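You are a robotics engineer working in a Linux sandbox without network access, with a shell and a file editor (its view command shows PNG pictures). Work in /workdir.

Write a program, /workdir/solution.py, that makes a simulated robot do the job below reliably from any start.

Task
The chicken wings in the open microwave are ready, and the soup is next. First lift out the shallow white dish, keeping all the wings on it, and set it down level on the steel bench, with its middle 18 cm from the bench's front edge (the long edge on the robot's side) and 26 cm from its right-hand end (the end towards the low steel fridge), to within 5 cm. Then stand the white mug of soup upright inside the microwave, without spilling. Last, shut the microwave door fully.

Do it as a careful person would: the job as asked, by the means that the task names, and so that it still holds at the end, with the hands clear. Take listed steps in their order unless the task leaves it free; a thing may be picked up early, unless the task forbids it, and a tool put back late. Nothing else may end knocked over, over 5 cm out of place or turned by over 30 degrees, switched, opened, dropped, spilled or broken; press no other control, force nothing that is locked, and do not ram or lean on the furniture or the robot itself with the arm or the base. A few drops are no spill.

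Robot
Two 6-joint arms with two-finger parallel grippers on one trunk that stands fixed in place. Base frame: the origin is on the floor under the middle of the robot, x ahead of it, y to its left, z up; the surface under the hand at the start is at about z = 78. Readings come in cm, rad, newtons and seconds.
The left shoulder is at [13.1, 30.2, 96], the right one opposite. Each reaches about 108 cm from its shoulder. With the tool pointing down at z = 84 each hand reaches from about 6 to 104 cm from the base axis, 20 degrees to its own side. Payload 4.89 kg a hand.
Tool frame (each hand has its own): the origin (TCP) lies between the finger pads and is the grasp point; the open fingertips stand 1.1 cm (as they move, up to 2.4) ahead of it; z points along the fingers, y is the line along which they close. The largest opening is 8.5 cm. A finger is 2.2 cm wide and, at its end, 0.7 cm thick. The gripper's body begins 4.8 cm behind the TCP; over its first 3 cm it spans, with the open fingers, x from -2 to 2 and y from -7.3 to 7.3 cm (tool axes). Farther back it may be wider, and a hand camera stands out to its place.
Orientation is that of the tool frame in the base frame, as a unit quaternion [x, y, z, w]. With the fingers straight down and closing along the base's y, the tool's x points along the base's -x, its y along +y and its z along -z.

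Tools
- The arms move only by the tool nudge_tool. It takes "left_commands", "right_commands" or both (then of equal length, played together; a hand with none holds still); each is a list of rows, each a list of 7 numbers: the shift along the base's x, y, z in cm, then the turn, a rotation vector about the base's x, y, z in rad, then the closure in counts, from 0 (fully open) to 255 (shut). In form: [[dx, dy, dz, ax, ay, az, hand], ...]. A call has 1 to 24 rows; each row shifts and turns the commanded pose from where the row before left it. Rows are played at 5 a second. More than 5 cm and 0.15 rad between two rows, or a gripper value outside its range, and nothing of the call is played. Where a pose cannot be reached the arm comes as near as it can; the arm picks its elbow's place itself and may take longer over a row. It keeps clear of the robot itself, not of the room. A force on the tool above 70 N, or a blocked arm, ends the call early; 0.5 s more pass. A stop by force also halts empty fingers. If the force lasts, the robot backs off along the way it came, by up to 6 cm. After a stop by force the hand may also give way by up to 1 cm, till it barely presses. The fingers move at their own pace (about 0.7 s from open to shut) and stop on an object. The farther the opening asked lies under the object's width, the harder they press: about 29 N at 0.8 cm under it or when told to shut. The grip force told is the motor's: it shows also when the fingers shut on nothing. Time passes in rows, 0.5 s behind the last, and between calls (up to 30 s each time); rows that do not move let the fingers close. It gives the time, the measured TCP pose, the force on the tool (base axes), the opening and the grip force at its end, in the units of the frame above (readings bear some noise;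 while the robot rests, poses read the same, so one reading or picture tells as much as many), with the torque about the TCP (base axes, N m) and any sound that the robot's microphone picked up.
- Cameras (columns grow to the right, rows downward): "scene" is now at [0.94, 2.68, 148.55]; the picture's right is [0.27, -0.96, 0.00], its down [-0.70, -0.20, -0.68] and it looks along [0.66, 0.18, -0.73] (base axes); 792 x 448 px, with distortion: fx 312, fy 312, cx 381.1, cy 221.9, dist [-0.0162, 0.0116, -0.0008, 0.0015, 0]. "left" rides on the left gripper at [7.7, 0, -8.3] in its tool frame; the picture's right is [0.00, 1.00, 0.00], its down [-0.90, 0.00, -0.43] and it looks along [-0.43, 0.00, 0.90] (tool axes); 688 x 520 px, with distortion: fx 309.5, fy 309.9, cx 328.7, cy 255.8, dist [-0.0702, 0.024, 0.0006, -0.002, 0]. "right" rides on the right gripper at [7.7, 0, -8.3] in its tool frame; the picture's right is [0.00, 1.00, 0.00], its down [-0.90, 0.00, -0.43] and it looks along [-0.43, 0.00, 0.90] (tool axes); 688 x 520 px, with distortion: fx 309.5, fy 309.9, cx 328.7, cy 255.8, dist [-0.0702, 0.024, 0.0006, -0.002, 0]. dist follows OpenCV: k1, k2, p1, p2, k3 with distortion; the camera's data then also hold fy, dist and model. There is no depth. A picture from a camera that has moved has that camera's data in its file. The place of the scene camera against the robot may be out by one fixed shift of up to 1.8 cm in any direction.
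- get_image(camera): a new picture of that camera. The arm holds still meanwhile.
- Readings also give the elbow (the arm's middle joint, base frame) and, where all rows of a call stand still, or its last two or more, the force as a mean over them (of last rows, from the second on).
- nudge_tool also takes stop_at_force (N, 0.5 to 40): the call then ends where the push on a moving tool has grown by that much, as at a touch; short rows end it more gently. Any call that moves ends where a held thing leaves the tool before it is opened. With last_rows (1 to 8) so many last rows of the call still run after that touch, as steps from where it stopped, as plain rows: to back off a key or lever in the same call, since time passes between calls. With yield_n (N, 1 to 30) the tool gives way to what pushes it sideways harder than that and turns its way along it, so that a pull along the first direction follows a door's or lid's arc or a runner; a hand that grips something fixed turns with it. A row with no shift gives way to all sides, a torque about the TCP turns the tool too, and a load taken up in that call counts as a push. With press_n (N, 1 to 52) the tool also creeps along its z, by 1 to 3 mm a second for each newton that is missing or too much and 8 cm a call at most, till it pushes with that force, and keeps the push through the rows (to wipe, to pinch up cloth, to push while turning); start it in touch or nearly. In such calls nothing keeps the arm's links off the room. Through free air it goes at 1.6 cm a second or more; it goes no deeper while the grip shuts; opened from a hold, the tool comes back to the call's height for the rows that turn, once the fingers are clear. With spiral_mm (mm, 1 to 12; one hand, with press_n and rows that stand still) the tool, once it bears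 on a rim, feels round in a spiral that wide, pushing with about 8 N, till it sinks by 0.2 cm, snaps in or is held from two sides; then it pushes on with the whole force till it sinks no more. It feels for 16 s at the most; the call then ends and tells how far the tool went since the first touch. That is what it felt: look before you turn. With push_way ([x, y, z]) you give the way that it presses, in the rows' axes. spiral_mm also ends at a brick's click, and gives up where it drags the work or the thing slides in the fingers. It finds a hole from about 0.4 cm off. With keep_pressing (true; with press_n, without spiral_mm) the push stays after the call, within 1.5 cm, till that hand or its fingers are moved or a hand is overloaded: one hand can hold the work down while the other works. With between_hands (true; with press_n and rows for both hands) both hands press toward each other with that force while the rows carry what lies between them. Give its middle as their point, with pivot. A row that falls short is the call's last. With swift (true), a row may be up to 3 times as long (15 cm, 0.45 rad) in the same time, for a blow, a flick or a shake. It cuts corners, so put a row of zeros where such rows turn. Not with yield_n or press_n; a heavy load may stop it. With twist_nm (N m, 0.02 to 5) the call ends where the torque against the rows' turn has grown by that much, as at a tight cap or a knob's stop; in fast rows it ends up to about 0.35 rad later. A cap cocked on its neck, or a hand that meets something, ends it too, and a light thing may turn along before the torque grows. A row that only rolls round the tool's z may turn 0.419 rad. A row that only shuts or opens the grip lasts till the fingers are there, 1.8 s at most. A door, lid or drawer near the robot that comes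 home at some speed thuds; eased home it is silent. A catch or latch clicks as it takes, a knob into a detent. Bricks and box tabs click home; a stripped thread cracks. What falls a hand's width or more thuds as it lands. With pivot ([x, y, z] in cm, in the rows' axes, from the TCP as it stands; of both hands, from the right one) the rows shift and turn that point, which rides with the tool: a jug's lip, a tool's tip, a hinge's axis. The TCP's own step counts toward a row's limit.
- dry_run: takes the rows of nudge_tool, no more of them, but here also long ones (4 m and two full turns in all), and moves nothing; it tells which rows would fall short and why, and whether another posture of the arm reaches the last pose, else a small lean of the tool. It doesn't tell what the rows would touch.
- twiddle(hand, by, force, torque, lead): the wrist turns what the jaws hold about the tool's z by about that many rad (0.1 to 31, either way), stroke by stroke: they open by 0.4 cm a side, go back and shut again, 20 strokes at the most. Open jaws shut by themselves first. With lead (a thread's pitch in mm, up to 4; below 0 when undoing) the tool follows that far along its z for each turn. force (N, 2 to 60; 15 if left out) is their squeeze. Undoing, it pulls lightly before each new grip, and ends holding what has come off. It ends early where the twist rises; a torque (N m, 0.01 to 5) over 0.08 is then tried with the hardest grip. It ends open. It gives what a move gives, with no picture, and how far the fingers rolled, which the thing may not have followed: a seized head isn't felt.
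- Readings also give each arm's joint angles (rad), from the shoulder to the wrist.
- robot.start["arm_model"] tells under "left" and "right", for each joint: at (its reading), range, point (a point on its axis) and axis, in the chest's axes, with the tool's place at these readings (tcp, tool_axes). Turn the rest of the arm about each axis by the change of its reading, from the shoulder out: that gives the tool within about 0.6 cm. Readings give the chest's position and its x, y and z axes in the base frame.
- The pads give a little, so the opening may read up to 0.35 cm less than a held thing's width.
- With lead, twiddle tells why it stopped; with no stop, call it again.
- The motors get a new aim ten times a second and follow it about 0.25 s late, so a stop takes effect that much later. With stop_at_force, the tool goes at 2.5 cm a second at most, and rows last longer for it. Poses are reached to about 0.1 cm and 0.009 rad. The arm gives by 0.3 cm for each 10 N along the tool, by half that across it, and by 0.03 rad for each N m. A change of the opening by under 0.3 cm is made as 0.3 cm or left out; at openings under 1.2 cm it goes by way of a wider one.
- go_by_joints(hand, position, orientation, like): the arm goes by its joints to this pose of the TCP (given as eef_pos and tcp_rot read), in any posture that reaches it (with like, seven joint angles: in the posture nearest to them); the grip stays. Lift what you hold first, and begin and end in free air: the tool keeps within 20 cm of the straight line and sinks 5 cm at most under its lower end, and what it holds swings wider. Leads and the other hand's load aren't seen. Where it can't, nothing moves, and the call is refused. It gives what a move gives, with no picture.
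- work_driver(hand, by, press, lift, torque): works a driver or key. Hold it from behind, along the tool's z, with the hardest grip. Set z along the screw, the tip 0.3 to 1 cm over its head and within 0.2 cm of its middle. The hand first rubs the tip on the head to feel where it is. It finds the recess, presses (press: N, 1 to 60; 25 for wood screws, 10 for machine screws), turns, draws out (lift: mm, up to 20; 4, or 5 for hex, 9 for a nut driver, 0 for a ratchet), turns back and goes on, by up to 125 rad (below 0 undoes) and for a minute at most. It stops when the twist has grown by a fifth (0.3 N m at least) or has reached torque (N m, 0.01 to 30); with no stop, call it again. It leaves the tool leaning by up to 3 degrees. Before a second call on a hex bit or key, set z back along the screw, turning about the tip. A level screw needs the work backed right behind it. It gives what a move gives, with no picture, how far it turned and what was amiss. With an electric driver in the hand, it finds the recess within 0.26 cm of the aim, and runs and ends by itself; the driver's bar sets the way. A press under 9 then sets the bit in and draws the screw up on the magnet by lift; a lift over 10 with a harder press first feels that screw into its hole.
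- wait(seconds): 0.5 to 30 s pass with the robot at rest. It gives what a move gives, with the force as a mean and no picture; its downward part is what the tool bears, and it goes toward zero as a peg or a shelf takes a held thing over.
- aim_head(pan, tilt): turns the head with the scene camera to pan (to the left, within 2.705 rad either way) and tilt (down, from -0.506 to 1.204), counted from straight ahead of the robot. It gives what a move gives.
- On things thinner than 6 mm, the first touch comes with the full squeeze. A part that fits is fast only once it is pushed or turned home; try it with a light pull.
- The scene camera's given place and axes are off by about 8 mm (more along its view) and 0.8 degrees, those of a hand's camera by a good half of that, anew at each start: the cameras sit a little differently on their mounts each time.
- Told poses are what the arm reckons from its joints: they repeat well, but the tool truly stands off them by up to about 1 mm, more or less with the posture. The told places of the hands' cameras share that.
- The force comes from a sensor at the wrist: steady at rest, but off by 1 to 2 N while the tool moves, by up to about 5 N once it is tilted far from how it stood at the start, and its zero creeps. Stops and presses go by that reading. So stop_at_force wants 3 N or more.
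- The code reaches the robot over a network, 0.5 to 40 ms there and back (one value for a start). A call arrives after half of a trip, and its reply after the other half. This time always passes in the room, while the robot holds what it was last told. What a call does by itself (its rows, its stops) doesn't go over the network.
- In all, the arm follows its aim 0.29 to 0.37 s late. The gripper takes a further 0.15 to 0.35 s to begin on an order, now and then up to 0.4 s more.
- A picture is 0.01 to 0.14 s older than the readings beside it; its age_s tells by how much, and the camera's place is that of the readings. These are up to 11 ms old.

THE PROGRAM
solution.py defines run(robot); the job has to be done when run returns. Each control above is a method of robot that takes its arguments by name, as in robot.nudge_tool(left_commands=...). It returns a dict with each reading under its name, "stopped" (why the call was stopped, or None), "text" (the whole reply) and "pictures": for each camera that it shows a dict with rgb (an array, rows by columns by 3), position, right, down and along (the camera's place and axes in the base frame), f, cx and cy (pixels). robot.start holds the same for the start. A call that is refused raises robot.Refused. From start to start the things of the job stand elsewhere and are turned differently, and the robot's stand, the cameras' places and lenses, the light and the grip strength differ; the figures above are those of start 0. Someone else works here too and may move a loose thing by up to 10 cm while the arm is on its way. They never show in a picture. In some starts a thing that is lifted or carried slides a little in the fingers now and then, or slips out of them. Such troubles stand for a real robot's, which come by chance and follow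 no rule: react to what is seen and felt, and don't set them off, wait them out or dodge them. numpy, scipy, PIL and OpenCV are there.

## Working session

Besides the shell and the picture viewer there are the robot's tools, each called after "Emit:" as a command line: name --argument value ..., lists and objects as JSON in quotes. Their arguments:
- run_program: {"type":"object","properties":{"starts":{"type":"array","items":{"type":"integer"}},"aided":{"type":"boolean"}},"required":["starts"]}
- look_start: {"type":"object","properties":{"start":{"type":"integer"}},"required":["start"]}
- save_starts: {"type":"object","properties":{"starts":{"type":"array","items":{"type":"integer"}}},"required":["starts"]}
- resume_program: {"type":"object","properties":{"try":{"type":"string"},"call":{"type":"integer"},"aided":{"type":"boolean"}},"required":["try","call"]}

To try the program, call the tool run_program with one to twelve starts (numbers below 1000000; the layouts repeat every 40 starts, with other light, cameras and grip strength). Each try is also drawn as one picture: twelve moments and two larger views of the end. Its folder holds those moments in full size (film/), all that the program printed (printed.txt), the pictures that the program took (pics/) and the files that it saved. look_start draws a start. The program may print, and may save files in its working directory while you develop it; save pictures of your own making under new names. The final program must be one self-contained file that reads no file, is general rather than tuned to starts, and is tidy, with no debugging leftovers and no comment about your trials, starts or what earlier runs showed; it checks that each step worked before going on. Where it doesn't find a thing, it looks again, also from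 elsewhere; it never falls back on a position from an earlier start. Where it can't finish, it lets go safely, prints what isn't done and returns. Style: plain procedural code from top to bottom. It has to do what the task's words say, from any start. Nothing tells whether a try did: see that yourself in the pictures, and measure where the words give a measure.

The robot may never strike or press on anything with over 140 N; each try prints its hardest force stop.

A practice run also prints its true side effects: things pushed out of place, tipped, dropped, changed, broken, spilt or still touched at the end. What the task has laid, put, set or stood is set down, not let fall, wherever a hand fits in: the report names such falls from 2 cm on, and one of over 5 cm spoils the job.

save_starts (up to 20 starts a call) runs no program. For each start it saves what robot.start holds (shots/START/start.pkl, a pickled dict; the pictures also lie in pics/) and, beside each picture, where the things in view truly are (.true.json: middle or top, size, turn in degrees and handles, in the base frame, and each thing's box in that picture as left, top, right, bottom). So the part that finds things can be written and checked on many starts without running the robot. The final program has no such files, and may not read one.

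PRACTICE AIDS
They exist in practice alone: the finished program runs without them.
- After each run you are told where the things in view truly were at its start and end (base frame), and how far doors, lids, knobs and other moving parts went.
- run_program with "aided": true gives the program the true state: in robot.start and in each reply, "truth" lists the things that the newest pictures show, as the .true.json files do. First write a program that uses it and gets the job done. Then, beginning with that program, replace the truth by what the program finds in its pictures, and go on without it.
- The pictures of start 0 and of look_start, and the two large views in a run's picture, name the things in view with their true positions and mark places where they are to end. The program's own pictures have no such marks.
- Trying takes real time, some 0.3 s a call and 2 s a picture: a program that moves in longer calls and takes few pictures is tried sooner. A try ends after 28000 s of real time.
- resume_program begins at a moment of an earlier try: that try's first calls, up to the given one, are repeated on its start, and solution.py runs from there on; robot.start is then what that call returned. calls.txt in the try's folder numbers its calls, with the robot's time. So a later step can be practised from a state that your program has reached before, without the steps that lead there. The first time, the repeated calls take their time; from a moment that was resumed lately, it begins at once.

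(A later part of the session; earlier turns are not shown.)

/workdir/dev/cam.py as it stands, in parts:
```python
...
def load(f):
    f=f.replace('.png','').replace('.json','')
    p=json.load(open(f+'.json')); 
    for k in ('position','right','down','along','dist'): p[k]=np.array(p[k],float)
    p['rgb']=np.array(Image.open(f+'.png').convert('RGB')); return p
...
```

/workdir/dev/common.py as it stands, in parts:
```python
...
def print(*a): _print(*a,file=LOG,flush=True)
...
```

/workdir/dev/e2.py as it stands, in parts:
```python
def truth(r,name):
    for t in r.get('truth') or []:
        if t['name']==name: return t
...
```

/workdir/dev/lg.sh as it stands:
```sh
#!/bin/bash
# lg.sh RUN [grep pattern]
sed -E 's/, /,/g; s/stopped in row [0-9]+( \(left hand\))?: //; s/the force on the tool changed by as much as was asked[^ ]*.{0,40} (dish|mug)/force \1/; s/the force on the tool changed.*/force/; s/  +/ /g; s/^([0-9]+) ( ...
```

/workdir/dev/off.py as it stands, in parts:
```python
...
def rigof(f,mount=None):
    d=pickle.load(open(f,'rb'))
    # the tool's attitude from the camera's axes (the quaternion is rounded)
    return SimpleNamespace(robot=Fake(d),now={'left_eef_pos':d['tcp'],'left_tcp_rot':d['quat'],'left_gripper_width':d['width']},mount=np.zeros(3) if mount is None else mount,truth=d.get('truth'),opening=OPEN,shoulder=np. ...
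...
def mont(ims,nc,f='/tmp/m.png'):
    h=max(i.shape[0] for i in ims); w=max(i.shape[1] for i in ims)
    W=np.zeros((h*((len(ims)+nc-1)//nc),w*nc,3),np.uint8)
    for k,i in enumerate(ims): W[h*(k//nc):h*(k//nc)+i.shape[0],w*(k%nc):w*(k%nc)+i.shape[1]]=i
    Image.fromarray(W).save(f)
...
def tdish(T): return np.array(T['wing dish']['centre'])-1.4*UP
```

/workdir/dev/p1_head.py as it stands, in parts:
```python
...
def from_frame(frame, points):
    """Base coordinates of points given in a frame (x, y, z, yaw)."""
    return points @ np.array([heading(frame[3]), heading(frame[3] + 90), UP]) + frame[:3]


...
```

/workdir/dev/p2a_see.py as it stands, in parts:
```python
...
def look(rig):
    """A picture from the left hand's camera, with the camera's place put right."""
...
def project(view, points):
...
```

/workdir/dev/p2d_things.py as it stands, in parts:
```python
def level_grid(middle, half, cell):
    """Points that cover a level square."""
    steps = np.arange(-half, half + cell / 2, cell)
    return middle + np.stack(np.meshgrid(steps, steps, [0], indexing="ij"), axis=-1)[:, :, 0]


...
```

Emit:
run_program --starts '[100,101,102,103,104,105,106,107,112,91]' --aided true

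```text
start 100: the program ran to its end; ended at 201 s after 85 calls; force stops 0; side effects: wing tipped; wing was pushed out of place; picture: runs/019_start100/film.png
truly, at the start (base frame, cm): wing dish middle [111.3, 31.4, 96.7], turned -90.0 degrees; prep bench top [59.5, 43.0, 78.0], turned -90.0 degrees; mug middle [31.9, 34.8, 82.7], turned 57.0 degrees; microwave top [118.9, 33.8, 95.3], turned -90.0 degrees; microwave door middle [75.4, 52.3, 108.2], turned to 85.0 degrees (shut 0.0, open 105.0); dial middle [64.0, -15.0, 82.8], turned to 0.0 degrees (shut 0.0, open 355.0); kitchen timer middle [64.0, -15.0, 79.7], turned -110.0 degrees
truly, at the end (base frame, cm): wing dish middle [40.5, 5.1, 79.4], turned -90.0 degrees; prep bench top [59.5, 43.0, 78.0], turned -90.0 degrees; mug middle [110.1, 32.3, 100.1], turned 16.0 degrees; microwave door middle [75.4, 52.3, 108.2], turned to 85.0 degrees (shut 0.0, open 105.0); chicken drumette middle [47.5, 7.8, 80.1], turned 113.0 degrees; chicken wing flat middle [44.4, 6.3, 80.2], turned -69.0 degrees; microfibre cloth middle [59.5, 39.5, 78.3], its own corners [[51.4, 46.6, 78.1], [51.4, 46.0, 78.3], [51.8, 46.1, 78.4], [52.1, 46.4, 78.6]], 27% lying open; chicken drumette middle [41.1, 5.3, 80.3], turned 117.0 degrees; chicken drumette middle [37.5, 10.0, 80.1], turned 34.0 degrees; half power key middle [96.0, 7.8, 112.8], slid to -0.0 (shut 0.0, open 0.2); defrost key middle [96.0, 7.8, 114.8], slid to -0.0 (shut 0.0, open 0.2); medium power key middle [96.0, 7.8, 110.7], slid to -0.0 (shut 0.0, open 0.2); full power key middle [96.0, 7.8, 108.7], slid to -0.0 (shut 0.0, open 0.2); time key middle [96.0, 7.8, 105.9], slid to -0.0 (shut 0.0, open 0.2); number one key middle [96.0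, 5.5, 114.1], slid to -0.0 (shut 0.0, open 0.2); number three key middle [96.0, 5.5, 110.6], slid to -0.0 (shut 0.0, open 0.2)
truly, parts that move: microwave door turns from 0 (shut) to 105 (open) degrees: 85 at the start, 85 to 85 on the way, 85 at the end; dial turns from 0 (shut) to 355 (open) degrees: 0 at the start, 0 to 0 on the way, 0 at the end; defrost key slides from 0 (shut) to 2 (open) mm: -0 at the start, -0 to -0 on the way, -0 at the end; half power key slides from 0 (shut) to 2 (open) mm: -0 at the start, -0 to -0 on the way, -0 at the end; medium power key slides from 0 (shut) to 2 (open) mm: -0 at the start, -0 to -0 on the way, -0 at the end; full power key slides from 0 (shut) to 2 (open) mm: -0 at the start, -0 to -0 on the way, -0 at the end; number one key slides from 0 (shut) to 2 (open) mm: -0 at the start, -0 to -0 on the way, -0 at the end; time key slides from 0 (shut) to 2 (open) mm: -0 at the start, -0 to -0 on the way, -0 at the end
Stopped: a pose is out of the arm's reach. Not done: shut the door.

start 101: the program ran to its end; ended at 198 s after 82 calls; force stops 0; side effects: none; picture: runs/019_start101/film.png
truly, at the start (base frame, cm): wing dish middle [111.3, 31.4, 96.7], turned -90.0 degrees; prep bench top [59.5, 43.0, 78.0], turned -90.0 degrees; mug middle [29.5, 30.3, 82.7], turned -101.0 degrees; microwave door middle [75.4, 52.3, 108.2], turned to 85.0 degrees (shut 0.0, open 105.0)
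truly, at the end (base frame, cm): wing dish middle [41.2, 4.7, 79.4], turned -90.0 degrees; prep bench top [59.5, 43.0, 78.0], turned -90.0 degrees; mug middle [110.1, 31.9, 100.1], turned 17.0 degrees; microwave door middle [75.4, 52.3, 108.2], turned to 85.0 degrees (shut 0.0, open 105.0); chicken drumette middle [48.1, 7.4, 80.1], turned 112.0 degrees; chicken wing flat middle [44.8, 5.9, 80.2], turned -70.0 degrees; microfibre cloth middle [59.5, 39.5, 78.3], its own corners [[51.4, 46.6, 78.1], [51.4, 46.0, 78.3], [51.8, 46.1, 78.4], [52.1, 46.4, 78.6]], 27% lying open; half power key middle [96.0, 7.8, 112.8], slid to -0.0 (shut 0.0, open 0.2); chicken drumette middle [41.4, 4.9, 80.3], turned 115.0 degrees; defrost key middle [96.0, 7.8, 114.8], slid to -0.0 (shut 0.0, open 0.2); medium power key middle [96.0, 7.8, 110.7], slid to -0.0 (shut 0.0, open 0.2); full power key middle [96.0, 7.8, 108.7], slid to -0.0 (shut 0.0, open 0.2); chicken drumette middle [37.6, 9.7, 80.1], turned 33.0 degrees; time key middle [96.0, 7.8, 105.9], slid to -0.0 (shut 0.0, open 0.2); number one key middle [96.0, 5.5, 114.1], slid to -0.0 (shut 0.0, open 0.2); number three key middle [96.0, 5.5, 110.6], slid to -0.0 (shut 0.0, open 0.2)
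truly, parts that move: microwave door turns from 0 (shut) to 105 (open) degrees: 85 at the start, 85 to 85 on the way, 85 at the end; defrost key slides from 0 (shut) to 2 (open) mm: -0 at the start, -0 to -0 on the way, -0 at the end; half power key slides from 0 (shut) to 2 (open) mm: -0 at the start, -0 to -0 on the way, -0 at the end; medium power key slides from 0 (shut) to 2 (open) mm: -0 at the start, -0 to -0 on the way, -0 at the end; full power key slides from 0 (shut) to 2 (open) mm: -0 at the start, -0 to -0 on the way, -0 at the end; number one key slides from 0 (shut) to 2 (open) mm: -0 at the start, -0 to -0 on the way, -0 at the end; time key slides from 0 (shut) to 2 (open) mm: -0 at the start, -0 to -0 on the way, -0 at the end; number three key slides from 0 (shut) to 2 (open) mm: -0 at the start, -0 to -0 on the way, -0 at the end
Stopped: a pose is out of the arm's reach. Not done: shut the door.

start 102: the program ran to its end; ended at 242 s after 98 calls; force stops 0; side effects: wing tipped; wing was pushed out of place; picture: runs/019_start102/film.png
truly, at the start (base frame, cm): wing dish middle [111.2, 36.4, 96.7], turned -90.0 degrees; prep bench top [59.5, 48.0, 78.0], turned -90.0 degrees; mug middle [41.5, 32.9, 82.7], turned -58.0 degrees; microwave door middle [75.4, 57.3, 108.2], turned to 85.0 degrees (shut 0.0, open 105.0); dial middle [64.0, -10.0, 82.8], turned to 0.0 degrees (shut 0.0, open 355.0); kitchen timer middle [64.0, -10.0, 79.7], turned -110.0 degrees; tongs middle [36.5, 65.5, 79.5], turned -90.0 degrees; microfibre cloth middle [59.5, 44.5, 78.3], its own corners [[51.4, 51.6, 78.1], [51.3, 51.0, 78.3], [51.8, 51.1, 78.4], [52.1, 51.4, 78.6]], 27% lying open
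truly, at the end (base frame, cm): wing dish middle [41.2, 10.5, 79.4], turned -85.0 degrees; prep bench top [59.5, 48.0, 78.0], turned -90.0 degrees; mug middle [110.1, 37.5, 100.1], turned 18.0 degrees; microwave door middle [96.9, 37.4, 108.2], turned to 0.0 degrees (shut 0.0, open 105.0); defrost key middle [96.0, 12.8, 114.8], slid to -0.0 (shut 0.0, open 0.2); half power key middle [96.0, 12.8, 112.8], slid to -0.0 (shut 0.0, open 0.2); number one key middle [96.0, 10.5, 114.1], slid to -0.0 (shut 0.0, open 0.2); medium power key middle [96.0, 12.8, 110.7], slid to -0.0 (shut 0.0, open 0.2); full power key middle [96.0, 12.8, 108.7], slid to -0.0 (shut 0.0, open 0.2); number two key middle [96.0, 8.3, 114.1], slid to -0.0 (shut 0.0, open 0.2); number three key middle [96.0, 10.5, 110.6], slid to -0.0 (shut 0.0, open 0.2); number four key middle [96.0, 8.3, 110.6], slid to -0.0 (shut 0.0, open 0.2); time key middle [96.0, 12.8, 105.9], slid to -0.0 (shut 0.0, open 0.2); number five key middle [96.0, 10.5, 107.1], slid to -0.0 (shut 0.0, open 0.2); number six key middle [96.0, 8.3, 107.1], slid to -0.0 (shut 0.0, open 0.2); stop key middle [96.0, 12.8, 103.1], slid to -0.0 (shut 0.0, open 0.2)
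truly, parts that move: microwave door turns from 0 (shut) to 105 (open) degrees: 85 at the start, -0 to 85 on the way, 0 at the end; dial turns from 0 (shut) to 355 (open) degrees: 0 at the start, 0 to 0 on the way, 0 at the end; defrost key slides from 0 (shut) to 2 (open) mm: -0 at the start, -0 to -0 on the way, -0 at the end; half power key slides from 0 (shut) to 2 (open) mm: -0 at the start, -0 to -0 on the way, -0 at the end; medium power key slides from 0 (shut) to 2 (open) mm: -0 at the start, -0 to -0 on the way, -0 at the end; full power key slides from 0 (shut) to 2 (open) mm: -0 at the start, -0 to -0 on the way, -0 at the end; time key slides from 0 (shut) to 2 (open) mm: -0 at the start, -0 to -0 on the way, -0 at the end; number one key slides from 0 (shut) to 2 (open) mm: -0 at the start, -0 to -0 on the way, -0 at the end
Done: the dish is on the bench, the mug is in the microwave, the door is shut.

start 103: the program ran to its end; ended at 286 s after 120 calls; force stops 0; side effects: none; picture: runs/019_start103/film.png
truly, at the start (base frame, cm): wing dish middle [111.3, 31.4, 96.7], turned -90.0 degrees; prep bench top [59.5, 43.0, 78.0], turned -90.0 degrees; mug middle [31.1, 31.3, 82.7], turned 180.0 degrees; microwave door middle [75.4, 52.3, 108.2], turned to 85.0 degrees (shut 0.0, open 105.0); soup tub lid middle [59.0, 81.5, 91.8], turned -90.0 degrees
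truly, at the end (base frame, cm): wing dish middle [41.0, 6.4, 79.4], turned -88.0 degrees; prep bench top [59.5, 43.0, 78.0], turned -90.0 degrees; mug middle [110.0, 33.0, 100.1], turned 18.0 degrees; microwave door middle [75.4, 52.3, 108.2], turned to 85.0 degrees (shut 0.0, open 105.0); chicken drumette middle [47.8, 9.3, 80.1], turned 115.0 degrees; chicken wing flat middle [44.6, 7.7, 80.2], turned -67.0 degrees; microfibre cloth middle [59.5, 39.5, 78.3], its own corners [[51.4, 46.6, 78.1], [51.4, 46.0, 78.3], [51.8, 46.1, 78.4], [52.1, 46.4, 78.6]], 27% lying open; half power key middle [96.0, 7.8, 112.8], slid to -0.0 (shut 0.0, open 0.2); defrost key middle [96.0, 7.8, 114.8], slid to -0.0 (shut 0.0, open 0.2); medium power key middle [96.0, 7.8, 110.7], slid to -0.0 (shut 0.0, open 0.2); chicken drumette middle [41.5, 6.5, 80.3], turned 117.0 degrees; full power key middle [96.0, 7.8, 108.7], slid to -0.0 (shut 0.0, open 0.2); time key middle [96.0, 7.8, 105.9], slid to -0.0 (shut 0.0, open 0.2); number one key middle [96.0, 5.5, 114.1], slid to -0.0 (shut 0.0, open 0.2); chicken drumette middle [37.6, 11.2, 80.1], turned 37.0 degrees; number three key middle [96.0, 5.5, 110.6], slid to -0.0 (shut 0.0, open 0.2)
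truly, parts that move: microwave door turns from 0 (shut) to 105 (open) degrees: 85 at the start, 85 to 85 on the way, 85 at the end; defrost key slides from 0 (shut) to 2 (open) mm: -0 at the start, -0 to -0 on the way, -0 at the end; half power key slides from 0 (shut) to 2 (open) mm: -0 at the start, -0 to -0 on the way, -0 at the end; medium power key slides from 0 (shut) to 2 (open) mm: -0 at the start, -0 to -0 on the way, -0 at the end; full power key slides from 0 (shut) to 2 (open) mm: -0 at the start, -0 to -0 on the way, -0 at the end; number one key slides from 0 (shut) to 2 (open) mm: -0 at the start, -0 to -0 on the way, -0 at the end; time key slides from 0 (shut) to 2 (open) mm: -0 at the start, -0 to -0 on the way, -0 at the end; number three key slides from 0 (shut) to 2 (open) mm: -0 at the start, -0 to -0 on the way, -0 at the end
Stopped: a pose is out of the arm's reach. Not done: shut the door.

start 104: the program ran to its end; ended at 222 s after 91 calls; force stops 0; side effects: none; picture: runs/019_start104/film.png
truly, at the start (base frame, cm): wing dish middle [111.3, 41.4, 96.7], turned -90.0 degrees; prep bench top [59.5, 53.0, 78.0], turned -90.0 degrees; mug middle [43.9, 40.4, 82.7], turned -20.0 degrees; microwave door middle [75.4, 62.3, 108.2], turned to 85.0 degrees (shut 0.0, open 105.0)
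truly, at the end (base frame, cm): wing dish middle [42.0, 14.8, 79.4], turned -83.0 degrees; prep bench top [59.5, 53.0, 78.0], turned -90.0 degrees; mug middle [111.7, 41.6, 100.1], turned 15.0 degrees; microwave door middle [96.9, 42.3, 108.2], turned to 0.0 degrees (shut 0.0, open 105.0); defrost key middle [96.0, 17.8, 114.8], slid to -0.0 (shut 0.0, open 0.2); half power key middle [96.0, 17.8, 112.8], slid to -0.0 (shut 0.0, open 0.2); number one key middle [96.0, 15.5, 114.1], slid to -0.0 (shut 0.0, open 0.2); medium power key middle [96.0, 17.8, 110.7], slid to -0.0 (shut 0.0, open 0.2); full power key middle [96.0, 17.8, 108.7], slid to -0.0 (shut 0.0, open 0.2); number two key middle [96.0, 13.3, 114.1], slid to -0.0 (shut 0.0, open 0.2); number three key middle [96.0, 15.5, 110.6], slid to -0.0 (shut 0.0, open 0.2); number four key middle [96.0, 13.3, 110.6], slid to -0.0 (shut 0.0, open 0.2); time key middle [96.0, 17.8, 105.9], slid to -0.0 (shut 0.0, open 0.2); number five key middle [96.0, 15.5, 107.1], slid to -0.0 (shut 0.0, open 0.2); number six key middle [96.0, 13.3, 107.1], slid to -0.0 (shut 0.0, open 0.2); stop key middle [96.0, 17.8, 103.1], slid to -0.0 (shut 0.0, open 0.2)
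truly, parts that move: microwave door turns from 0 (shut) to 105 (open) degrees: 85 at the start, -0 to 85 on the way, 0 at the end; defrost key slides from 0 (shut) to 2 (open) mm: -0 at the start, -0 to -0 on the way, -0 at the end; half power key slides from 0 (shut) to 2 (open) mm: -0 at the start, -0 to -0 on the way, -0 at the end; medium power key slides from 0 (shut) to 2 (open) mm: -0 at the start, -0 to -0 on the way, -0 at the end; full power key slides from 0 (shut) to 2 (open) mm: -0 at the start, -0 to -0 on the way, -0 at the end; number one key slides from 0 (shut) to 2 (open) mm: -0 at the start, -0 to -0 on the way, -0 at the end; number three key slides from 0 (shut) to 2 (open) mm: -0 at the start, -0 to -0 on the way, -0 at the end; time key slides from 0 (shut) to 2 (open) mm: -0 at the start, -0 to -0 on the way, -0 at the end
Done: the dish is on the bench, the mug is in the microwave, the door is shut.

start 105: the program ran to its end; ended at 228 s after 91 calls; force stops 0; side effects: none; picture: runs/019_start105/film.png
truly, at the start (base frame, cm): wing dish middle [111.3, 36.4, 96.7], turned -90.0 degrees; prep bench top [59.5, 48.0, 78.0], turned -90.0 degrees; mug middle [34.4, 36.0, 82.7], turned 26.0 degrees; microwave door middle [75.4, 57.3, 108.2], turned to 85.0 degrees (shut 0.0, open 105.0)
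truly, at the end (base frame, cm): wing dish middle [42.1, 9.4, 79.4], turned -88.0 degrees; prep bench top [59.5, 48.0, 78.0], turned -90.0 degrees; mug middle [110.1, 37.1, 100.1], turned 17.0 degrees; microwave door middle [96.9, 37.3, 108.2], turned to 0.0 degrees (shut 0.0, open 105.0); defrost key middle [96.0, 12.8, 114.8], slid to -0.0 (shut 0.0, open 0.2); half power key middle [96.0, 12.8, 112.8], slid to -0.0 (shut 0.0, open 0.2); number one key middle [96.0, 10.5, 114.1], slid to -0.0 (shut 0.0, open 0.2); medium power key middle [96.0, 12.8, 110.7], slid to -0.0 (shut 0.0, open 0.2); number two key middle [96.0, 8.3, 114.1], slid to -0.0 (shut 0.0, open 0.2); full power key middle [96.0, 12.8, 108.7], slid to -0.0 (shut 0.0, open 0.2); number three key middle [96.0, 10.5, 110.6], slid to -0.0 (shut 0.0, open 0.2); number four key middle [96.0, 8.3, 110.6], slid to -0.0 (shut 0.0, open 0.2); time key middle [96.0, 12.8, 105.9], slid to -0.0 (shut 0.0, open 0.2); number five key middle [96.0, 10.5, 107.1], slid to -0.0 (shut 0.0, open 0.2); number six key middle [96.0, 8.3, 107.1], slid to -0.0 (shut 0.0, open 0.2); stop key middle [96.0, 12.8, 103.1], slid to -0.0 (shut 0.0, open 0.2)
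truly, parts that move: microwave door turns from 0 (shut) to 105 (open) degrees: 85 at the start, -0 to 85 on the way, 0 at the end; defrost key slides from 0 (shut) to 2 (open) mm: -0 at the start, -0 to -0 on the way, -0 at the end; half power key slides from 0 (shut) to 2 (open) mm: -0 at the start, -0 to -0 on the way, -0 at the end; medium power key slides from 0 (shut) to 2 (open) mm: -0 at the start, -0 to -0 on the way, -0 at the end; full power key slides from 0 (shut) to 2 (open) mm: -0 at the start, -0 to -0 on the way, -0 at the end; number one key slides from 0 (shut) to 2 (open) mm: -0 at the start, -0 to -0 on the way, -0 at the end; time key slides from 0 (shut) to 2 (open) mm: -0 at the start, -0 to -0 on the way, -0 at the end; number three key slides from 0 (shut) to 2 (open) mm: -0 at the start, -0 to -0 on the way, -0 at the end
Done: the dish is on the bench, the mug is in the microwave, the door is shut.

start 106: the program ran to its end; ended at 207 s after 83 calls; force stops 0; side effects: none; picture: runs/019_start106/film.png
truly, at the start (base frame, cm): wing dish middle [111.3, 31.4, 96.7], turned -90.0 degrees; prep bench top [59.5, 43.0, 78.0], turned -90.0 degrees; mug middle [30.2, 28.2, 82.7], turned 107.0 degrees; microwave door middle [75.4, 52.3, 108.2], turned to 85.0 degrees (shut 0.0, open 105.0)
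truly, at the end (base frame, cm): wing dish middle [41.8, 5.4, 79.4], turned -91.0 degrees; prep bench top [59.5, 43.0, 78.0], turned -90.0 degrees; mug middle [110.1, 32.6, 100.1], turned 16.0 degrees; microwave door middle [75.4, 52.3, 108.2], turned to 85.0 degrees (shut 0.0, open 105.0); chicken drumette middle [48.8, 7.9, 80.1], turned 112.0 degrees; chicken wing flat middle [45.3, 6.5, 80.2], turned -71.0 degrees; microfibre cloth middle [59.5, 39.5, 78.3], its own corners [[51.4, 46.6, 78.1], [51.4, 46.0, 78.3], [51.8, 46.1, 78.4], [52.1, 46.4, 78.6]], 27% lying open; chicken drumette middle [41.8, 5.6, 80.3], turned 113.0 degrees; half power key middle [96.0, 7.8, 112.8], slid to -0.0 (shut 0.0, open 0.2); defrost key middle [96.0, 7.8, 114.8], slid to -0.0 (shut 0.0, open 0.2); medium power key middle [96.0, 7.8, 110.7], slid to -0.0 (shut 0.0, open 0.2); full power key middle [96.0, 7.8, 108.7], slid to -0.0 (shut 0.0, open 0.2); chicken drumette middle [38.1, 10.5, 80.1], turned 32.0 degrees; time key middle [96.0, 7.8, 105.9], slid to -0.0 (shut 0.0, open 0.2); number one key middle [96.0, 5.5, 114.1], slid to -0.0 (shut 0.0, open 0.2); number three key middle [96.0, 5.5, 110.6], slid to -0.0 (shut 0.0, open 0.2)
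truly, parts that move: microwave door turns from 0 (shut) to 105 (open) degrees: 85 at the start, 85 to 85 on the way, 85 at the end; half power key slides from 0 (shut) to 2 (open) mm: -0 at the start, -0 to -0 on the way, -0 at the end; defrost key slides from 0 (shut) to 2 (open) mm: -0 at the start, -0 to -0 on the way, -0 at the end; medium power key slides from 0 (shut) to 2 (open) mm: -0 at the start, -0 to -0 on the way, -0 at the end; full power key slides from 0 (shut) to 2 (open) mm: -0 at the start, -0 to -0 on the way, -0 at the end; time key slides from 0 (shut) to 2 (open) mm: -0 at the start, -0 to -0 on the way, -0 at the end; number one key slides from 0 (shut) to 2 (open) mm: -0 at the start, -0 to -0 on the way, -0 at the end; number three key slides from 0 (shut) to 2 (open) mm: -0 at the start, -0 to -0 on the way, -0 at the end
Stopped: a pose is out of the arm's reach. Not done: shut the door.

start 107: the program ran to its end; ended at 207 s after 85 calls; force stops 0; side effects: none; picture: runs/019_start107/film.png
truly, at the start (base frame, cm): wing dish middle [111.3, 31.4, 96.7], turned -90.0 degrees; prep bench top [59.5, 43.0, 78.0], turned -90.0 degrees; mug middle [39.2, 29.9, 82.7], turned -176.0 degrees; microwave door middle [75.4, 52.3, 108.2], turned to 85.0 degrees (shut 0.0, open 105.0)
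truly, at the end (base frame, cm): wing dish middle [41.1, 5.2, 79.4], turned -90.0 degrees; prep bench top [59.5, 43.0, 78.0], turned -90.0 degrees; mug middle [109.9, 32.1, 100.1], turned 17.0 degrees; microwave door middle [75.4, 52.3, 108.2], turned to 85.0 degrees (shut 0.0, open 105.0); chicken drumette middle [48.0, 7.9, 80.1], turned 113.0 degrees; chicken wing flat middle [44.6, 6.4, 80.2], turned -70.0 degrees; microfibre cloth middle [59.5, 39.5, 78.3], its own corners [[51.4, 46.6, 78.1], [51.4, 46.0, 78.3], [51.8, 46.1, 78.4], [52.1, 46.4, 78.6]], 27% lying open; chicken drumette middle [41.2, 5.4, 80.3], turned 114.0 degrees; chicken drumette middle [37.5, 10.2, 80.1], turned 34.0 degrees; half power key middle [96.0, 7.8, 112.8], slid to -0.0 (shut 0.0, open 0.2); defrost key middle [96.0, 7.8, 114.8], slid to -0.0 (shut 0.0, open 0.2); medium power key middle [96.0, 7.8, 110.7], slid to -0.0 (shut 0.0, open 0.2); full power key middle [96.0, 7.8, 108.7], slid to -0.0 (shut 0.0, open 0.2); time key middle [96.0, 7.8, 105.9], slid to -0.0 (shut 0.0, open 0.2); number one key middle [96.0, 5.5, 114.1], slid to -0.0 (shut 0.0, open 0.2); number three key middle [96.0, 5.5, 110.6], slid to -0.0 (shut 0.0, open 0.2)
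truly, parts that move: microwave door turns from 0 (shut) to 105 (open) degrees: 85 at the start, 85 to 85 on the way, 85 at the end; half power key slides from 0 (shut) to 2 (open) mm: -0 at the start, -0 to -0 on the way, -0 at the end; defrost key slides from 0 (shut) to 2 (open) mm: -0 at the start, -0 to -0 on the way, -0 at the end; medium power key slides from 0 (shut) to 2 (open) mm: -0 at the start, -0 to -0 on the way, -0 at the end; full power key slides from 0 (shut) to 2 (open) mm: -0 at the start, -0 to -0 on the way, -0 at the end; time key slides from 0 (shut) to 2 (open) mm: -0 at the start, -0 to -0 on the way, -0 at the end; number one key slides from 0 (shut) to 2 (open) mm: -0 at the start, -0 to -0 on the way, -0 at the end; number three key slides from 0 (shut) to 2 (open) mm: -0 at the start, -0 to -0 on the way, -0 at the end
Stopped: a pose is out of the arm's reach. Not done: shut the door.

start 112: the program ran to its end; ended at 199 s after 86 calls; force stops 0; side effects: none; picture: runs/019_start112/film.png
truly, at the start (base frame, cm): wing dish middle [111.3, 31.4, 96.7], turned -90.0 degrees; prep bench top [59.5, 43.0, 78.0], turned -90.0 degrees; mug middle [28.8, 27.3, 82.7], turned -7.0 degrees; microwave door middle [75.4, 52.3, 108.2], turned to 85.0 degrees (shut 0.0, open 105.0); microfibre cloth middle [59.5, 39.5, 78.3], its own corners [[51.4, 46.6, 78.1], [51.4, 46.0, 78.3], [51.8, 46.1, 78.4], [52.1, 46.4, 78.6]], 27% lying open
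truly, at the end (base frame, cm): wing dish middle [41.1, 5.1, 79.4], turned -90.0 degrees; prep bench top [59.5, 43.0, 78.0], turned -90.0 degrees; mug middle [110.1, 32.1, 100.1], turned 16.0 degrees; microwave door middle [75.4, 52.3, 108.2], turned to 85.0 degrees (shut 0.0, open 105.0); chicken drumette middle [48.0, 7.8, 80.1], turned 113.0 degrees; chicken wing flat middle [44.6, 6.3, 80.2], turned -70.0 degrees; microfibre cloth middle [59.5, 39.5, 78.3], its own corners [[51.4, 46.6, 78.1], [51.4, 46.0, 78.3], [51.8, 46.1, 78.4], [52.1, 46.4, 78.6]], 27% lying open; chicken drumette middle [41.2, 5.3, 80.3], turned 115.0 degrees; chicken drumette middle [37.5, 10.1, 80.1], turned 34.0 degrees; half power key middle [96.0, 7.8, 112.8], slid to -0.0 (shut 0.0, open 0.2); defrost key middle [96.0, 7.8, 114.8], slid to -0.0 (shut 0.0, open 0.2); medium power key middle [96.0, 7.8, 110.7], slid to -0.0 (shut 0.0, open 0.2); full power key middle [96.0, 7.8, 108.7], slid to -0.0 (shut 0.0, open 0.2); time key middle [96.0, 7.8, 105.9], slid to -0.0 (shut 0.0, open 0.2); number one key middle [96.0, 5.5, 114.1], slid to -0.0 (shut 0.0, open 0.2); number three key middle [96.0, 5.5, 110.6], slid to -0.0 (shut 0.0, open 0.2)
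truly, parts that move: microwave door turns from 0 (shut) to 105 (open) degrees: 85 at the start, 85 to 85 on the way, 85 at the end; defrost key slides from 0 (shut) to 2 (open) mm: -0 at the start, -0 to -0 on the way, -0 at the end; half power key slides from 0 (shut) to 2 (open) mm: -0 at the start, -0 to -0 on the way, -0 at the end; medium power key slides from 0 (shut) to 2 (open) mm: -0 at the start, -0 to -0 on the way, -0 at the end; full power key slides from 0 (shut) to 2 (open) mm: -0 at the start, -0 to -0 on the way, -0 at the end; number one key slides from 0 (shut) to 2 (open) mm: -0 at the start, -0 to -0 on the way, -0 at the end; time key slides from 0 (shut) to 2 (open) mm: -0 at the start, -0 to -0 on the way, -0 at the end; number three key slides from 0 (shut) to 2 (open) mm: -0 at the start, -0 to -0 on the way, -0 at the end
Stopped: a pose is out of the arm's reach. Not done: shut the door.

start 91: the program ran to its end; ended at 198 s after 83 calls; force stops 0; side effects: none; picture: runs/019_start91/film.png
truly, at the start (base frame, cm): wing dish middle [111.3, 31.4, 96.7], turned -90.0 degrees; prep bench top [59.5, 43.0, 78.0], turned -90.0 degrees; mug middle [54.8, 24.0, 82.7], turned 1.0 degrees; microwave door middle [75.4, 52.3, 108.2], turned to 85.0 degrees (shut 0.0, open 105.0)
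truly, at the end (base frame, cm): wing dish middle [41.0, 4.4, 79.4], turned -90.0 degrees; prep bench top [59.5, 43.0, 78.0], turned -90.0 degrees; mug middle [110.2, 31.6, 100.1], turned 16.0 degrees; microwave door middle [75.4, 52.3, 108.2], turned to 85.0 degrees (shut 0.0, open 105.0); chicken drumette middle [47.9, 7.1, 80.1], turned 113.0 degrees; chicken wing flat middle [44.6, 5.6, 80.2], turned -70.0 degrees; microfibre cloth middle [59.5, 39.5, 78.3], its own corners [[51.4, 46.6, 78.1], [51.4, 46.0, 78.3], [51.8, 46.1, 78.4], [52.1, 46.4, 78.6]], 27% lying open; chicken drumette middle [41.3, 4.6, 80.3], turned 115.0 degrees; half power key middle [96.0, 7.8, 112.8], slid to -0.0 (shut 0.0, open 0.2); defrost key middle [96.0, 7.8, 114.8], slid to -0.0 (shut 0.0, open 0.2); medium power key middle [96.0, 7.8, 110.7], slid to -0.0 (shut 0.0, open 0.2); full power key middle [96.0, 7.8, 108.7], slid to -0.0 (shut 0.0, open 0.2); chicken drumette middle [37.7, 9.2, 80.1], turned 35.0 degrees; time key middle [96.0, 7.8, 105.9], slid to -0.0 (shut 0.0, open 0.2); number one key middle [96.0, 5.5, 114.1], slid to -0.0 (shut 0.0, open 0.2); number three key middle [96.0, 5.5, 110.6], slid to -0.0 (shut 0.0, open 0.2)
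truly, parts that move: microwave door turns from 0 (shut) to 105 (open) degrees: 85 at the start, 85 to 85 on the way, 85 at the end; defrost key slides from 0 (shut) to 2 (open) mm: -0 at the start, -0 to -0 on the way, -0 at the end; half power key slides from 0 (shut) to 2 (open) mm: -0 at the start, -0 to -0 on the way, -0 at the end; medium power key slides from 0 (shut) to 2 (open) mm: -0 at the start, -0 to -0 on the way, -0 at the end; full power key slides from 0 (shut) to 2 (open) mm: -0 at the start, -0 to -0 on the way, -0 at the end; number one key slides from 0 (shut) to 2 (open) mm: -0 at the start, -0 to -0 on the way, -0 at the end; time key slides from 0 (shut) to 2 (open) mm: -0 at the start, -0 to -0 on the way, -0 at the end; number three key slides from 0 (shut) to 2 (open) mm: -0 at the start, -0 to -0 on the way, -0 at the end
Stopped: a pose is out of the arm's reach. Not done: shut the door.
```

```bash
cd /workdir; python3 dev/stats.py runs/019_*; dev/lg.sh 019_start101 | tail -3 | cut -c1-150; grep 'SEE find_oven' runs/019_start104/log.txt; for s in 100 102; do echo; dev/lg.sh 019_start$s 'drag|clamp|carry_dish|lay_dish|find_dish|gap' | sed -E 's/mug\[[^ ]* //' | cut -c1-170; done
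```

```text
019_start112
    13:look_at_mug_from_a/handle None [0.64, 0.43]
microwave1     oven        10 mean [-0.09  0.08 -0.16 -0.66] max [2.07 0.71 0.81 2.92] qmin [0.75]
fingertips     mount_error  10 qmin [0.78]
microwave      oven        10 mean [ 0.02  0.07  0.06 -0.5 ] max [1.59 0.72 0.33 2.65] qmin [0.74]
benchs_corner  bench       10 mean [-0.46  0.4   0.16] max [1.58 1.34 1.09] qmin [0.73 0.67]
dish_in_microw dish_rim    20 mean [-0.03 -0.21  0.07] max [0.21 0.41 0.54] qmin [0.56 0.5 ]
dish_in_microw gap         20 mean [-8.15] max [12.01] qmin []
drag_dish_out  dish_rim    10 mean [-0.06 -0.25  0.11] max [0.28 0.34 0.47] qmin [0.51 0.47]
mug            mug_rim     21 mean [ 0.11 -0.08  0.24] max [0.52 0.75 0.74] qmin [0.89 1.  ]
take_dish_out  dish_rim    10 mean [0.03 0.33 0.06] max [0.42 0.63 0.58] qmin [0.7  0.76]
dish_on_bench  dish_rim    11 mean [ 0.12  0.07 -0.19] max [0.38 0.51 0.35] qmin [0.9  0.83]
a_free_spot_be free_spot   10 qmin []
look_at_mug_fr mug_rim     13 mean [ 0.1  -0.12  0.15] max [0.31 0.27 0.26] qmin [0.99 0.99]
look_at_mug_fr handle      11 mean [0.09] max [1.] qmin [0.36 0.1  1.8 ]
look_at_mug_fr mug_rim     12 mean [ 0.03 -0.01  0.04] max [0.23 0.19 0.19] qmin [0.94 0.91]
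put_mug_in     mug_rim     11 mean [0.05 0.07 0.06] max [0.14 0.22 0.16] qmin [0.98 0.9 ]
mug_upright_in mug_rim     10 mean [-0.03 -0.11 -0.11] max [0.3  0.31 0.33] qmin [0.94 0.61]
door           door_angle   7 mean [-0.93] max [2.] qmin [0.49]
look_at_mug_fr handle       1 mean [0.] max [0.] qmin [0.61 0.27 2.26]
 SEE find_mug_rim [108.32,31.28,95.09] err [0.04,-0.06,-0.31] q [0.99,0.89]
81 look_for 194.4 p [71.55,24.11,111.88] F [0.2,3.7,-1.6] w 8.53 gf 0.1 dish[41.2,4.7,79.4]-90/0 mug[110.1,31.9,100.1]17/0 wt []
82 look_for 197.7 p [57.66,20.54,113.26] F [-0.8,3.8,-1.7] w 8.53 gf 0.0 dish[41.2,4.7,79.4]-90/0 mug[110.1,31.9,100.1]17/0 wt [0,0]
   SEE find_oven [100.77, 43.86, 95.32, -2.92] q [0.75]
   SEE find_oven [100.29, 43.91, 95.38, -2.65] q [0.74]

 SEE find_dish_rim [111.24,31.12,95.45] err [-0.06,-0.28,0.15] q [0.9,0.89]
 SEE find_gap -5.71 err -5.71 q []
12 drag_dish_out 21.4 p [98.0,28.54,102.86] F [0.5,-1.6,0.0] w 1.72 gf 0.1 dish[111.3,31.4,96.7]-90/0 wt [0,0]
13 PIC 6 drag_dish_out
 SEE find_dish_rim [111.27,31.1,95.46] err [-0.03,-0.3,0.16] q [0.8,0.8]
14 feel:drag_dish_out 26.3 p [100.67,28.92,98.18] F [0.5,-1.6,0.1] w 1.72 gf 0.0 STOP force wt [0,0]
15 set_fingers:drag_dish_out 28.3 p [100.55,28.87,98.09] F [2.7,-1.4,1.2] w 0.4 gf 18.3 dish[111.2,31.4,96.7]-90/0 wt [0,0]
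16 drag_dish_out 31.6 p [94.43,25.89,98.2] F [0.0,-1.2,-4.3] w 0.4 gf 18.1 dish[103.6,31.9,96.7]-70/0 wt [0,0]
17 set_fingers:drag_dish_out 33.3 p [94.46,25.89,98.36] F [0.1,-1.7,-0.9] w 1.67 gf 0.0 dish[103.6,31.9,96.7]-70/0 wt [0,0]
18 drag_dish_out 34.3 p [92.43,24.68,102.75] F [0.5,-0.7,-1.0] w 1.67 gf 0.0 dish[103.6,31.9,96.7]-70/0 wt [0,0]
 SEE find_dish_rim [103.66,31.68,95.4] err [0.06,-0.22,0.1] q [0.92,0.77]
 SEE find_gap 10.29 err -9.71 q []
 SEE find_dish_rim [103.67,32.16,95.52] err [0.07,0.26,0.22] q [0.73,0.88]
31 clamp_dish 70.8 p [88.46,29.12,96.81] F [0.2,-4.9,-4.3] w 4.4 gf 0.0 dish[103.6,31.9,96.7]-70/0 wt [0,0]
32 feel:clamp_dish 74.6 p [94.36,30.23,96.88] F [0.1,-6.0,-4.3] w 4.4 gf 0.1 dish[103.6,31.9,96.7]-70/0 wt [0,0]
33 clamp_dish 75.6 p [94.35,30.28,96.62] F [0.0,-5.9,-4.2] w 4.4 gf 0.1 dish[103.6,31.9,96.7]-70/0 wt [0,0]
34 set_fingers:clamp_dish 78.2 p [94.36,30.29,96.62] F [0.7,-5.3,-3.9] w 2.68 gf 18.9 dish[103.6,31.9,96.7]-70/1 wt [1,1]
35 clamp_dish/take_dish_out 80.5 p [94.32,30.29,99.68] F [0.2,-5.3,-10.4] w 2.64 gf 19.9 dish[103.6,32.0,99.9]-69/1 wt [1,1]
36 carry_dish 85.7 p [34.13,6.65,99.66] F [1.0,-4.6,-10.1] w 2.64 gf 19.9 dish[43.3,4.7,99.2]-91/3 wt [3,3]
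37 lay_dish_down 89.3 p [34.15,6.7,84.97] F [0.6,-4.1,-8.3] w 2.64 gf 19.6 dish[43.2,4.8,83.0]-91/12 wt [12,12]
38 feel:lay_dish_down 91.3 p [34.1,6.72,83.36] F [1.1,-4.6,-8.8] w 2.64 gf 20.0 dish[43.1,4.9,81.4]-91/12 wt [12,12]
39 lay_dish_down/carry_dish 94.6 p [35.61,6.39,83.37] F [-0.5,-3.4,-5.3] w 7.13 gf 1.6 dish[43.2,4.8,80.4]-91/6 wt [6,6]
40 lay_dish_down/carry_dish 97.6 p [36.93,6.21,82.65] F [0.3,-2.4,-4.2] w 8.36 gf 0.9 dish[43.3,4.8,80.2]-91/5 wt [5,5]
41 lay_dish_down 100.6 p [32.62,6.96,82.68] F [2.7,-2.3,-4.8] w 8.32 gf 0.0 dish[40.4,5.2,79.6]-91/1 wt [1,1]
42 lay_dish_down 102.6 p [31.55,7.15,100.75] F [0.7,-2.2,-1.8] w 8.32 gf 0.1 dish[40.5,5.1,79.4]-90/0 wt [0,0]
45 flip_wrist/carry_dish 113.7 p [40.89,-7.92,107.33] F [2.7,-0.9,-0.8] w 8.32 gf 0.0 dish[40.5,5.1,79.4]-90/0 wt [0,0]
 SEE find_dish_rim [40.72,5.09,77.88] err [0.22,-0.01,-0.12] q [0.91,0.94]

 SEE find_dish_rim [111.2,36.49,95.4] err [-0.0,0.09,0.1] q [0.9,0.5]
 SEE find_gap -6.01 err -6.01 q []
12 drag_dish_out 21.4 p [97.96,33.6,102.82] F [-0.9,-0.4,0.1] w 1.76 gf 0.1 dish[111.2,36.4,96.7]-90/0 wt [0,0]
13 PIC 6 drag_dish_out
 SEE find_dish_rim [111.26,36.38,95.39] err [0.06,-0.02,0.09] q [0.69,0.67]
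14 feel:drag_dish_out 26.4 p [100.6,34.2,98.1] F [0.1,0.0,0.7] w 1.71 gf 0.1 STOP force wt [0,0]
15 set_fingers:drag_dish_out 28.2 p [100.55,34.18,98.03] F [0.7,-0.2,1.1] w 0.39 gf 28.2 dish[111.2,36.5,96.7]-89/0 wt [0,0]
16 drag_dish_out 31.4 p [94.52,30.9,98.1] F [-0.1,-0.2,-6.1] w 0.39 gf 28.0 dish[103.6,36.9,96.7]-68/0 wt [0,0]
17 set_fingers:drag_dish_out 34.0 p [94.53,30.92,98.11] F [-0.9,0.1,0.0] w 1.68 gf 0.0 dish[103.6,36.9,96.7]-68/0 wt [0,0]
18 drag_dish_out 35.0 p [92.56,29.56,102.65] F [-0.3,0.0,-0.3] w 1.68 gf 0.0 dish[103.6,36.9,96.7]-68/0 wt [0,0]
 SEE find_dish_rim [103.66,36.94,95.38] err [0.06,0.04,0.08] q [0.83,0.5]
 SEE find_gap 9.99 err -12.01 q []
 SEE find_dish_rim [104.02,37.07,95.24] err [0.42,0.17,-0.06] q [0.78,0.92]
31 clamp_dish 71.0 p [88.83,33.81,96.85] F [0.1,-1.0,-0.7] w 4.45 gf 0.0 dish[103.6,36.9,96.7]-68/0 wt [0,0]
32 feel:clamp_dish 74.9 p [94.72,35.11,96.84] F [0.4,-2.0,-1.1] w 4.45 gf 0.1 dish[103.6,36.9,96.7]-68/0 wt [0,0]
33 clamp_dish 75.9 p [94.72,35.1,96.64] F [-0.1,-1.9,-1.2] w 4.45 gf 0.1 dish[103.6,36.9,96.7]-68/0 wt [0,0]
34 set_fingers:clamp_dish 78.1 p [94.72,35.09,96.56] F [0.9,-1.8,-1.0] w 2.52 gf 16.8 dish[103.6,36.9,96.7]-68/0 wt [0,0]
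35 clamp_dish/take_dish_out 80.3 p [94.74,35.09,99.56] F [0.6,-1.6,-6.9] w 2.52 gf 16.3 dish[103.6,36.9,99.9]-68/2 wt [2,2]
36 carry_dish 85.8 p [32.8,11.56,99.55] F [1.3,-1.8,-6.6] w 2.52 gf 17.1 dish[41.8,10.4,99.2]-87/3 wt [3,3]
37 lay_dish_down 89.4 p [32.78,11.5,85.01] F [0.5,-2.1,-6.2] w 2.52 gf 17.4 dish[41.6,10.4,83.2]-87/12 wt [12,12]
38 feel:lay_dish_down 91.4 p [32.66,11.56,83.32] F [1.0,-2.2,-6.4] w 2.52 gf 17.6 dish[41.5,10.5,81.5]-87/12 wt [12,12]
39 lay_dish_down/carry_dish 94.7 p [34.27,11.31,83.48] F [-0.7,-2.3,-3.4] w 7.03 gf 2.1 dish[41.7,10.4,80.5]-87/7 wt [7,7]
40 lay_dish_down/carry_dish 97.7 p [35.5,11.22,82.6] F [-1.1,-1.1,-2.6] w 8.4 gf 0.8 dish[41.6,10.5,80.3]-87/6 wt [6,6]
41 lay_dish_down 100.7 p [31.16,11.74,82.62] F [0.9,-0.9,-3.0] w 8.4 gf 0.1 dish[38.9,10.7,79.6]-87/1 wt [1,1]
42 lay_dish_down 102.8 p [30.07,11.84,100.73] F [0.5,-1.1,0.0] w 8.4 gf 0.0 dish[38.4,10.6,79.4]-86/0 wt [0,0]
45 flip_wrist/carry_dish 113.8 p [43.01,-3.93,106.74] F [3.0,-2.6,-0.3] w 8.4 gf 0.1 dish[38.4,10.6,79.4]-86/0 wt [0,0]
 SEE find_dish_rim [38.27,10.75,77.88] err [-0.13,0.15,-0.12] q [0.93,0.94]
 SEE find_dish_rim [41.14,10.66,77.79] err [-0.06,0.16,-0.21] q [0.96,0.93]
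```

```bash
cd /workdir; cat > /tmp/t13.py <<'E'
exec(open('/workdir/dev/off.py').read())
ims=[]
for run in sys.argv[1:]:
    fs=sorted(glob.glob(run+'/*dish*.pkl'))
    for f in [fs[0],fs[-3] if 'take' in fs[-2] else fs[-4],fs[-2] if 'take' in fs[-2] else fs[-3],fs[-1]]:
        d=pickle.load(open(f,'rb')); rig=rigof(f,d['mount']); v=look(rig); t=tdish(rig.truth); yaw=rig.truth['wing dish']['yaw']+90
        if 'take' in f: ims.append(cv2.resize(np.rot90(v.rgb[::-1,::-1][130:480,100:450]),(400,400))); continue
        g=from_frame([*t,yaw],level_grid(np.array([0,0,2.]),12,0.06)[::-1,::-1])
        u=np.float32(project(v,g)); ims.append(cv2.remap(v.rgb,u[...,0],u[...,1],cv2.INTER_CUBIC))
mont(ims,4)
E
python3 /tmp/t13.py runs/019_start{100,102,101}
```

```text
(no output)
```

View /tmp/m.png

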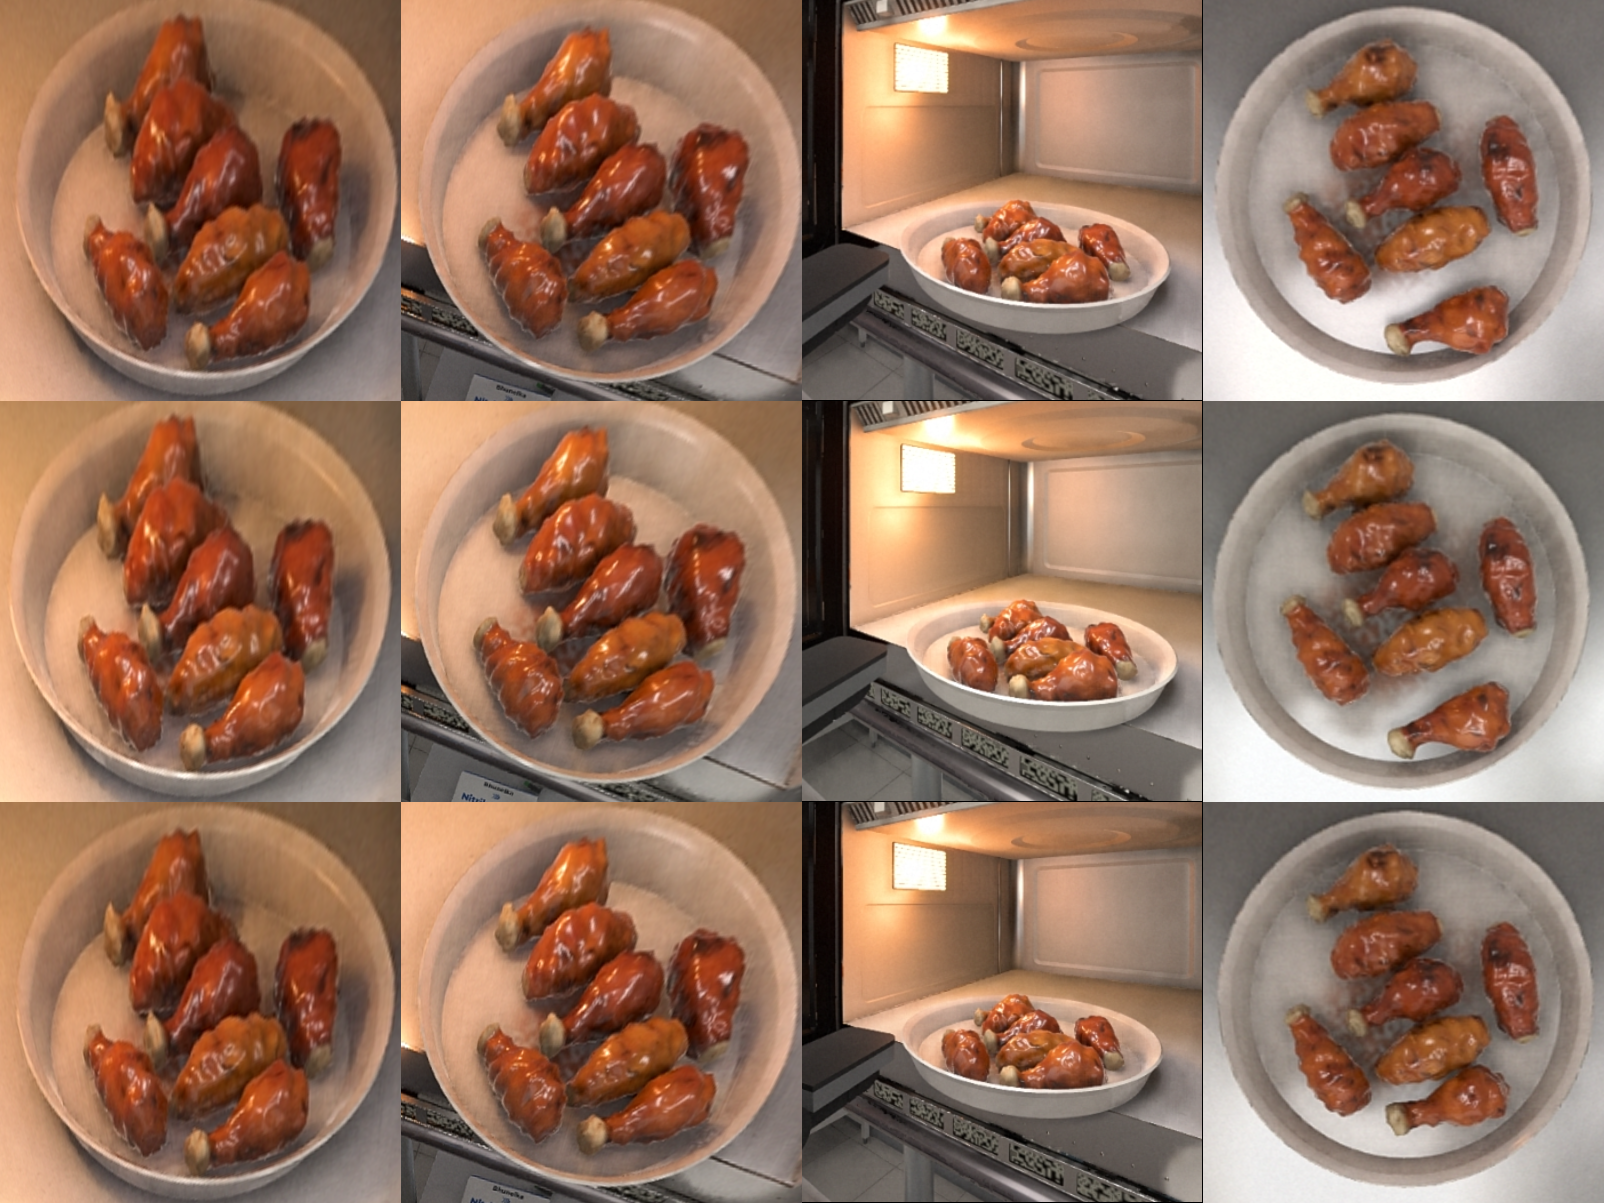

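```bash
cd /workdir; sed -n 28,44p runs/019_start100/calls.txt | cut -c1-100; python3 - <<'E'
import pickle,glob
for f in ['runs/019_start100/09_take_dish_out.pkl','runs/019_start100/10_dish_on_bench.pkl']:
    d=pickle.load(open(f,'rb')); print([(k,v['centre'],v.get('tilt'),v.get('size')) for k,v in d['truth'].items() if 'chick' in k])
E
cat dev/x1.py | head -40
```

```text
28 67.0 s nudge_tool
29 68.8 s nudge_tool
30 68.8 s get_image
31 70.8 s nudge_tool
32 74.6 s nudge_tool
33 75.6 s nudge_tool
34 78.2 s nudge_tool
35 80.5 s nudge_tool
36 85.7 s nudge_tool
37 89.3 s nudge_tool
38 91.3 s nudge_tool
39 94.6 s nudge_tool
40 97.6 s nudge_tool
41 100.6 s nudge_tool
42 102.6 s nudge_tool
43 107.3 s nudge_tool
44 111.9 s nudge_tool
[('chicken drumette', [103.6, 32.1, 97.6], 0, [7.6, 3.7, 3.7]), ('chicken wing flat', [101.1, 29.3, 97.3], 0, [7.5, 3.6, 3.2])]
[('chicken drumette', [32.4, 2.1, 80.4], 60, [7.9, 3.6, 3.6]), ('chicken wing flat', [41.9, -1.3, 80.1], 0, [7.7, 3.3, 3.2])]
def run(robot):
    for w in (2.3,3.5,2.2,3.5,2.1,3.5,2.0,3.5,0):
        l=robot.nudge_tool(left_commands=[[0,0,0,0,0,0,round(255*(1-w/8.5))]]*3)
        if w<3: print(w,l['left_finger_force'],l['left_gripper_width'],end=' | ')
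```

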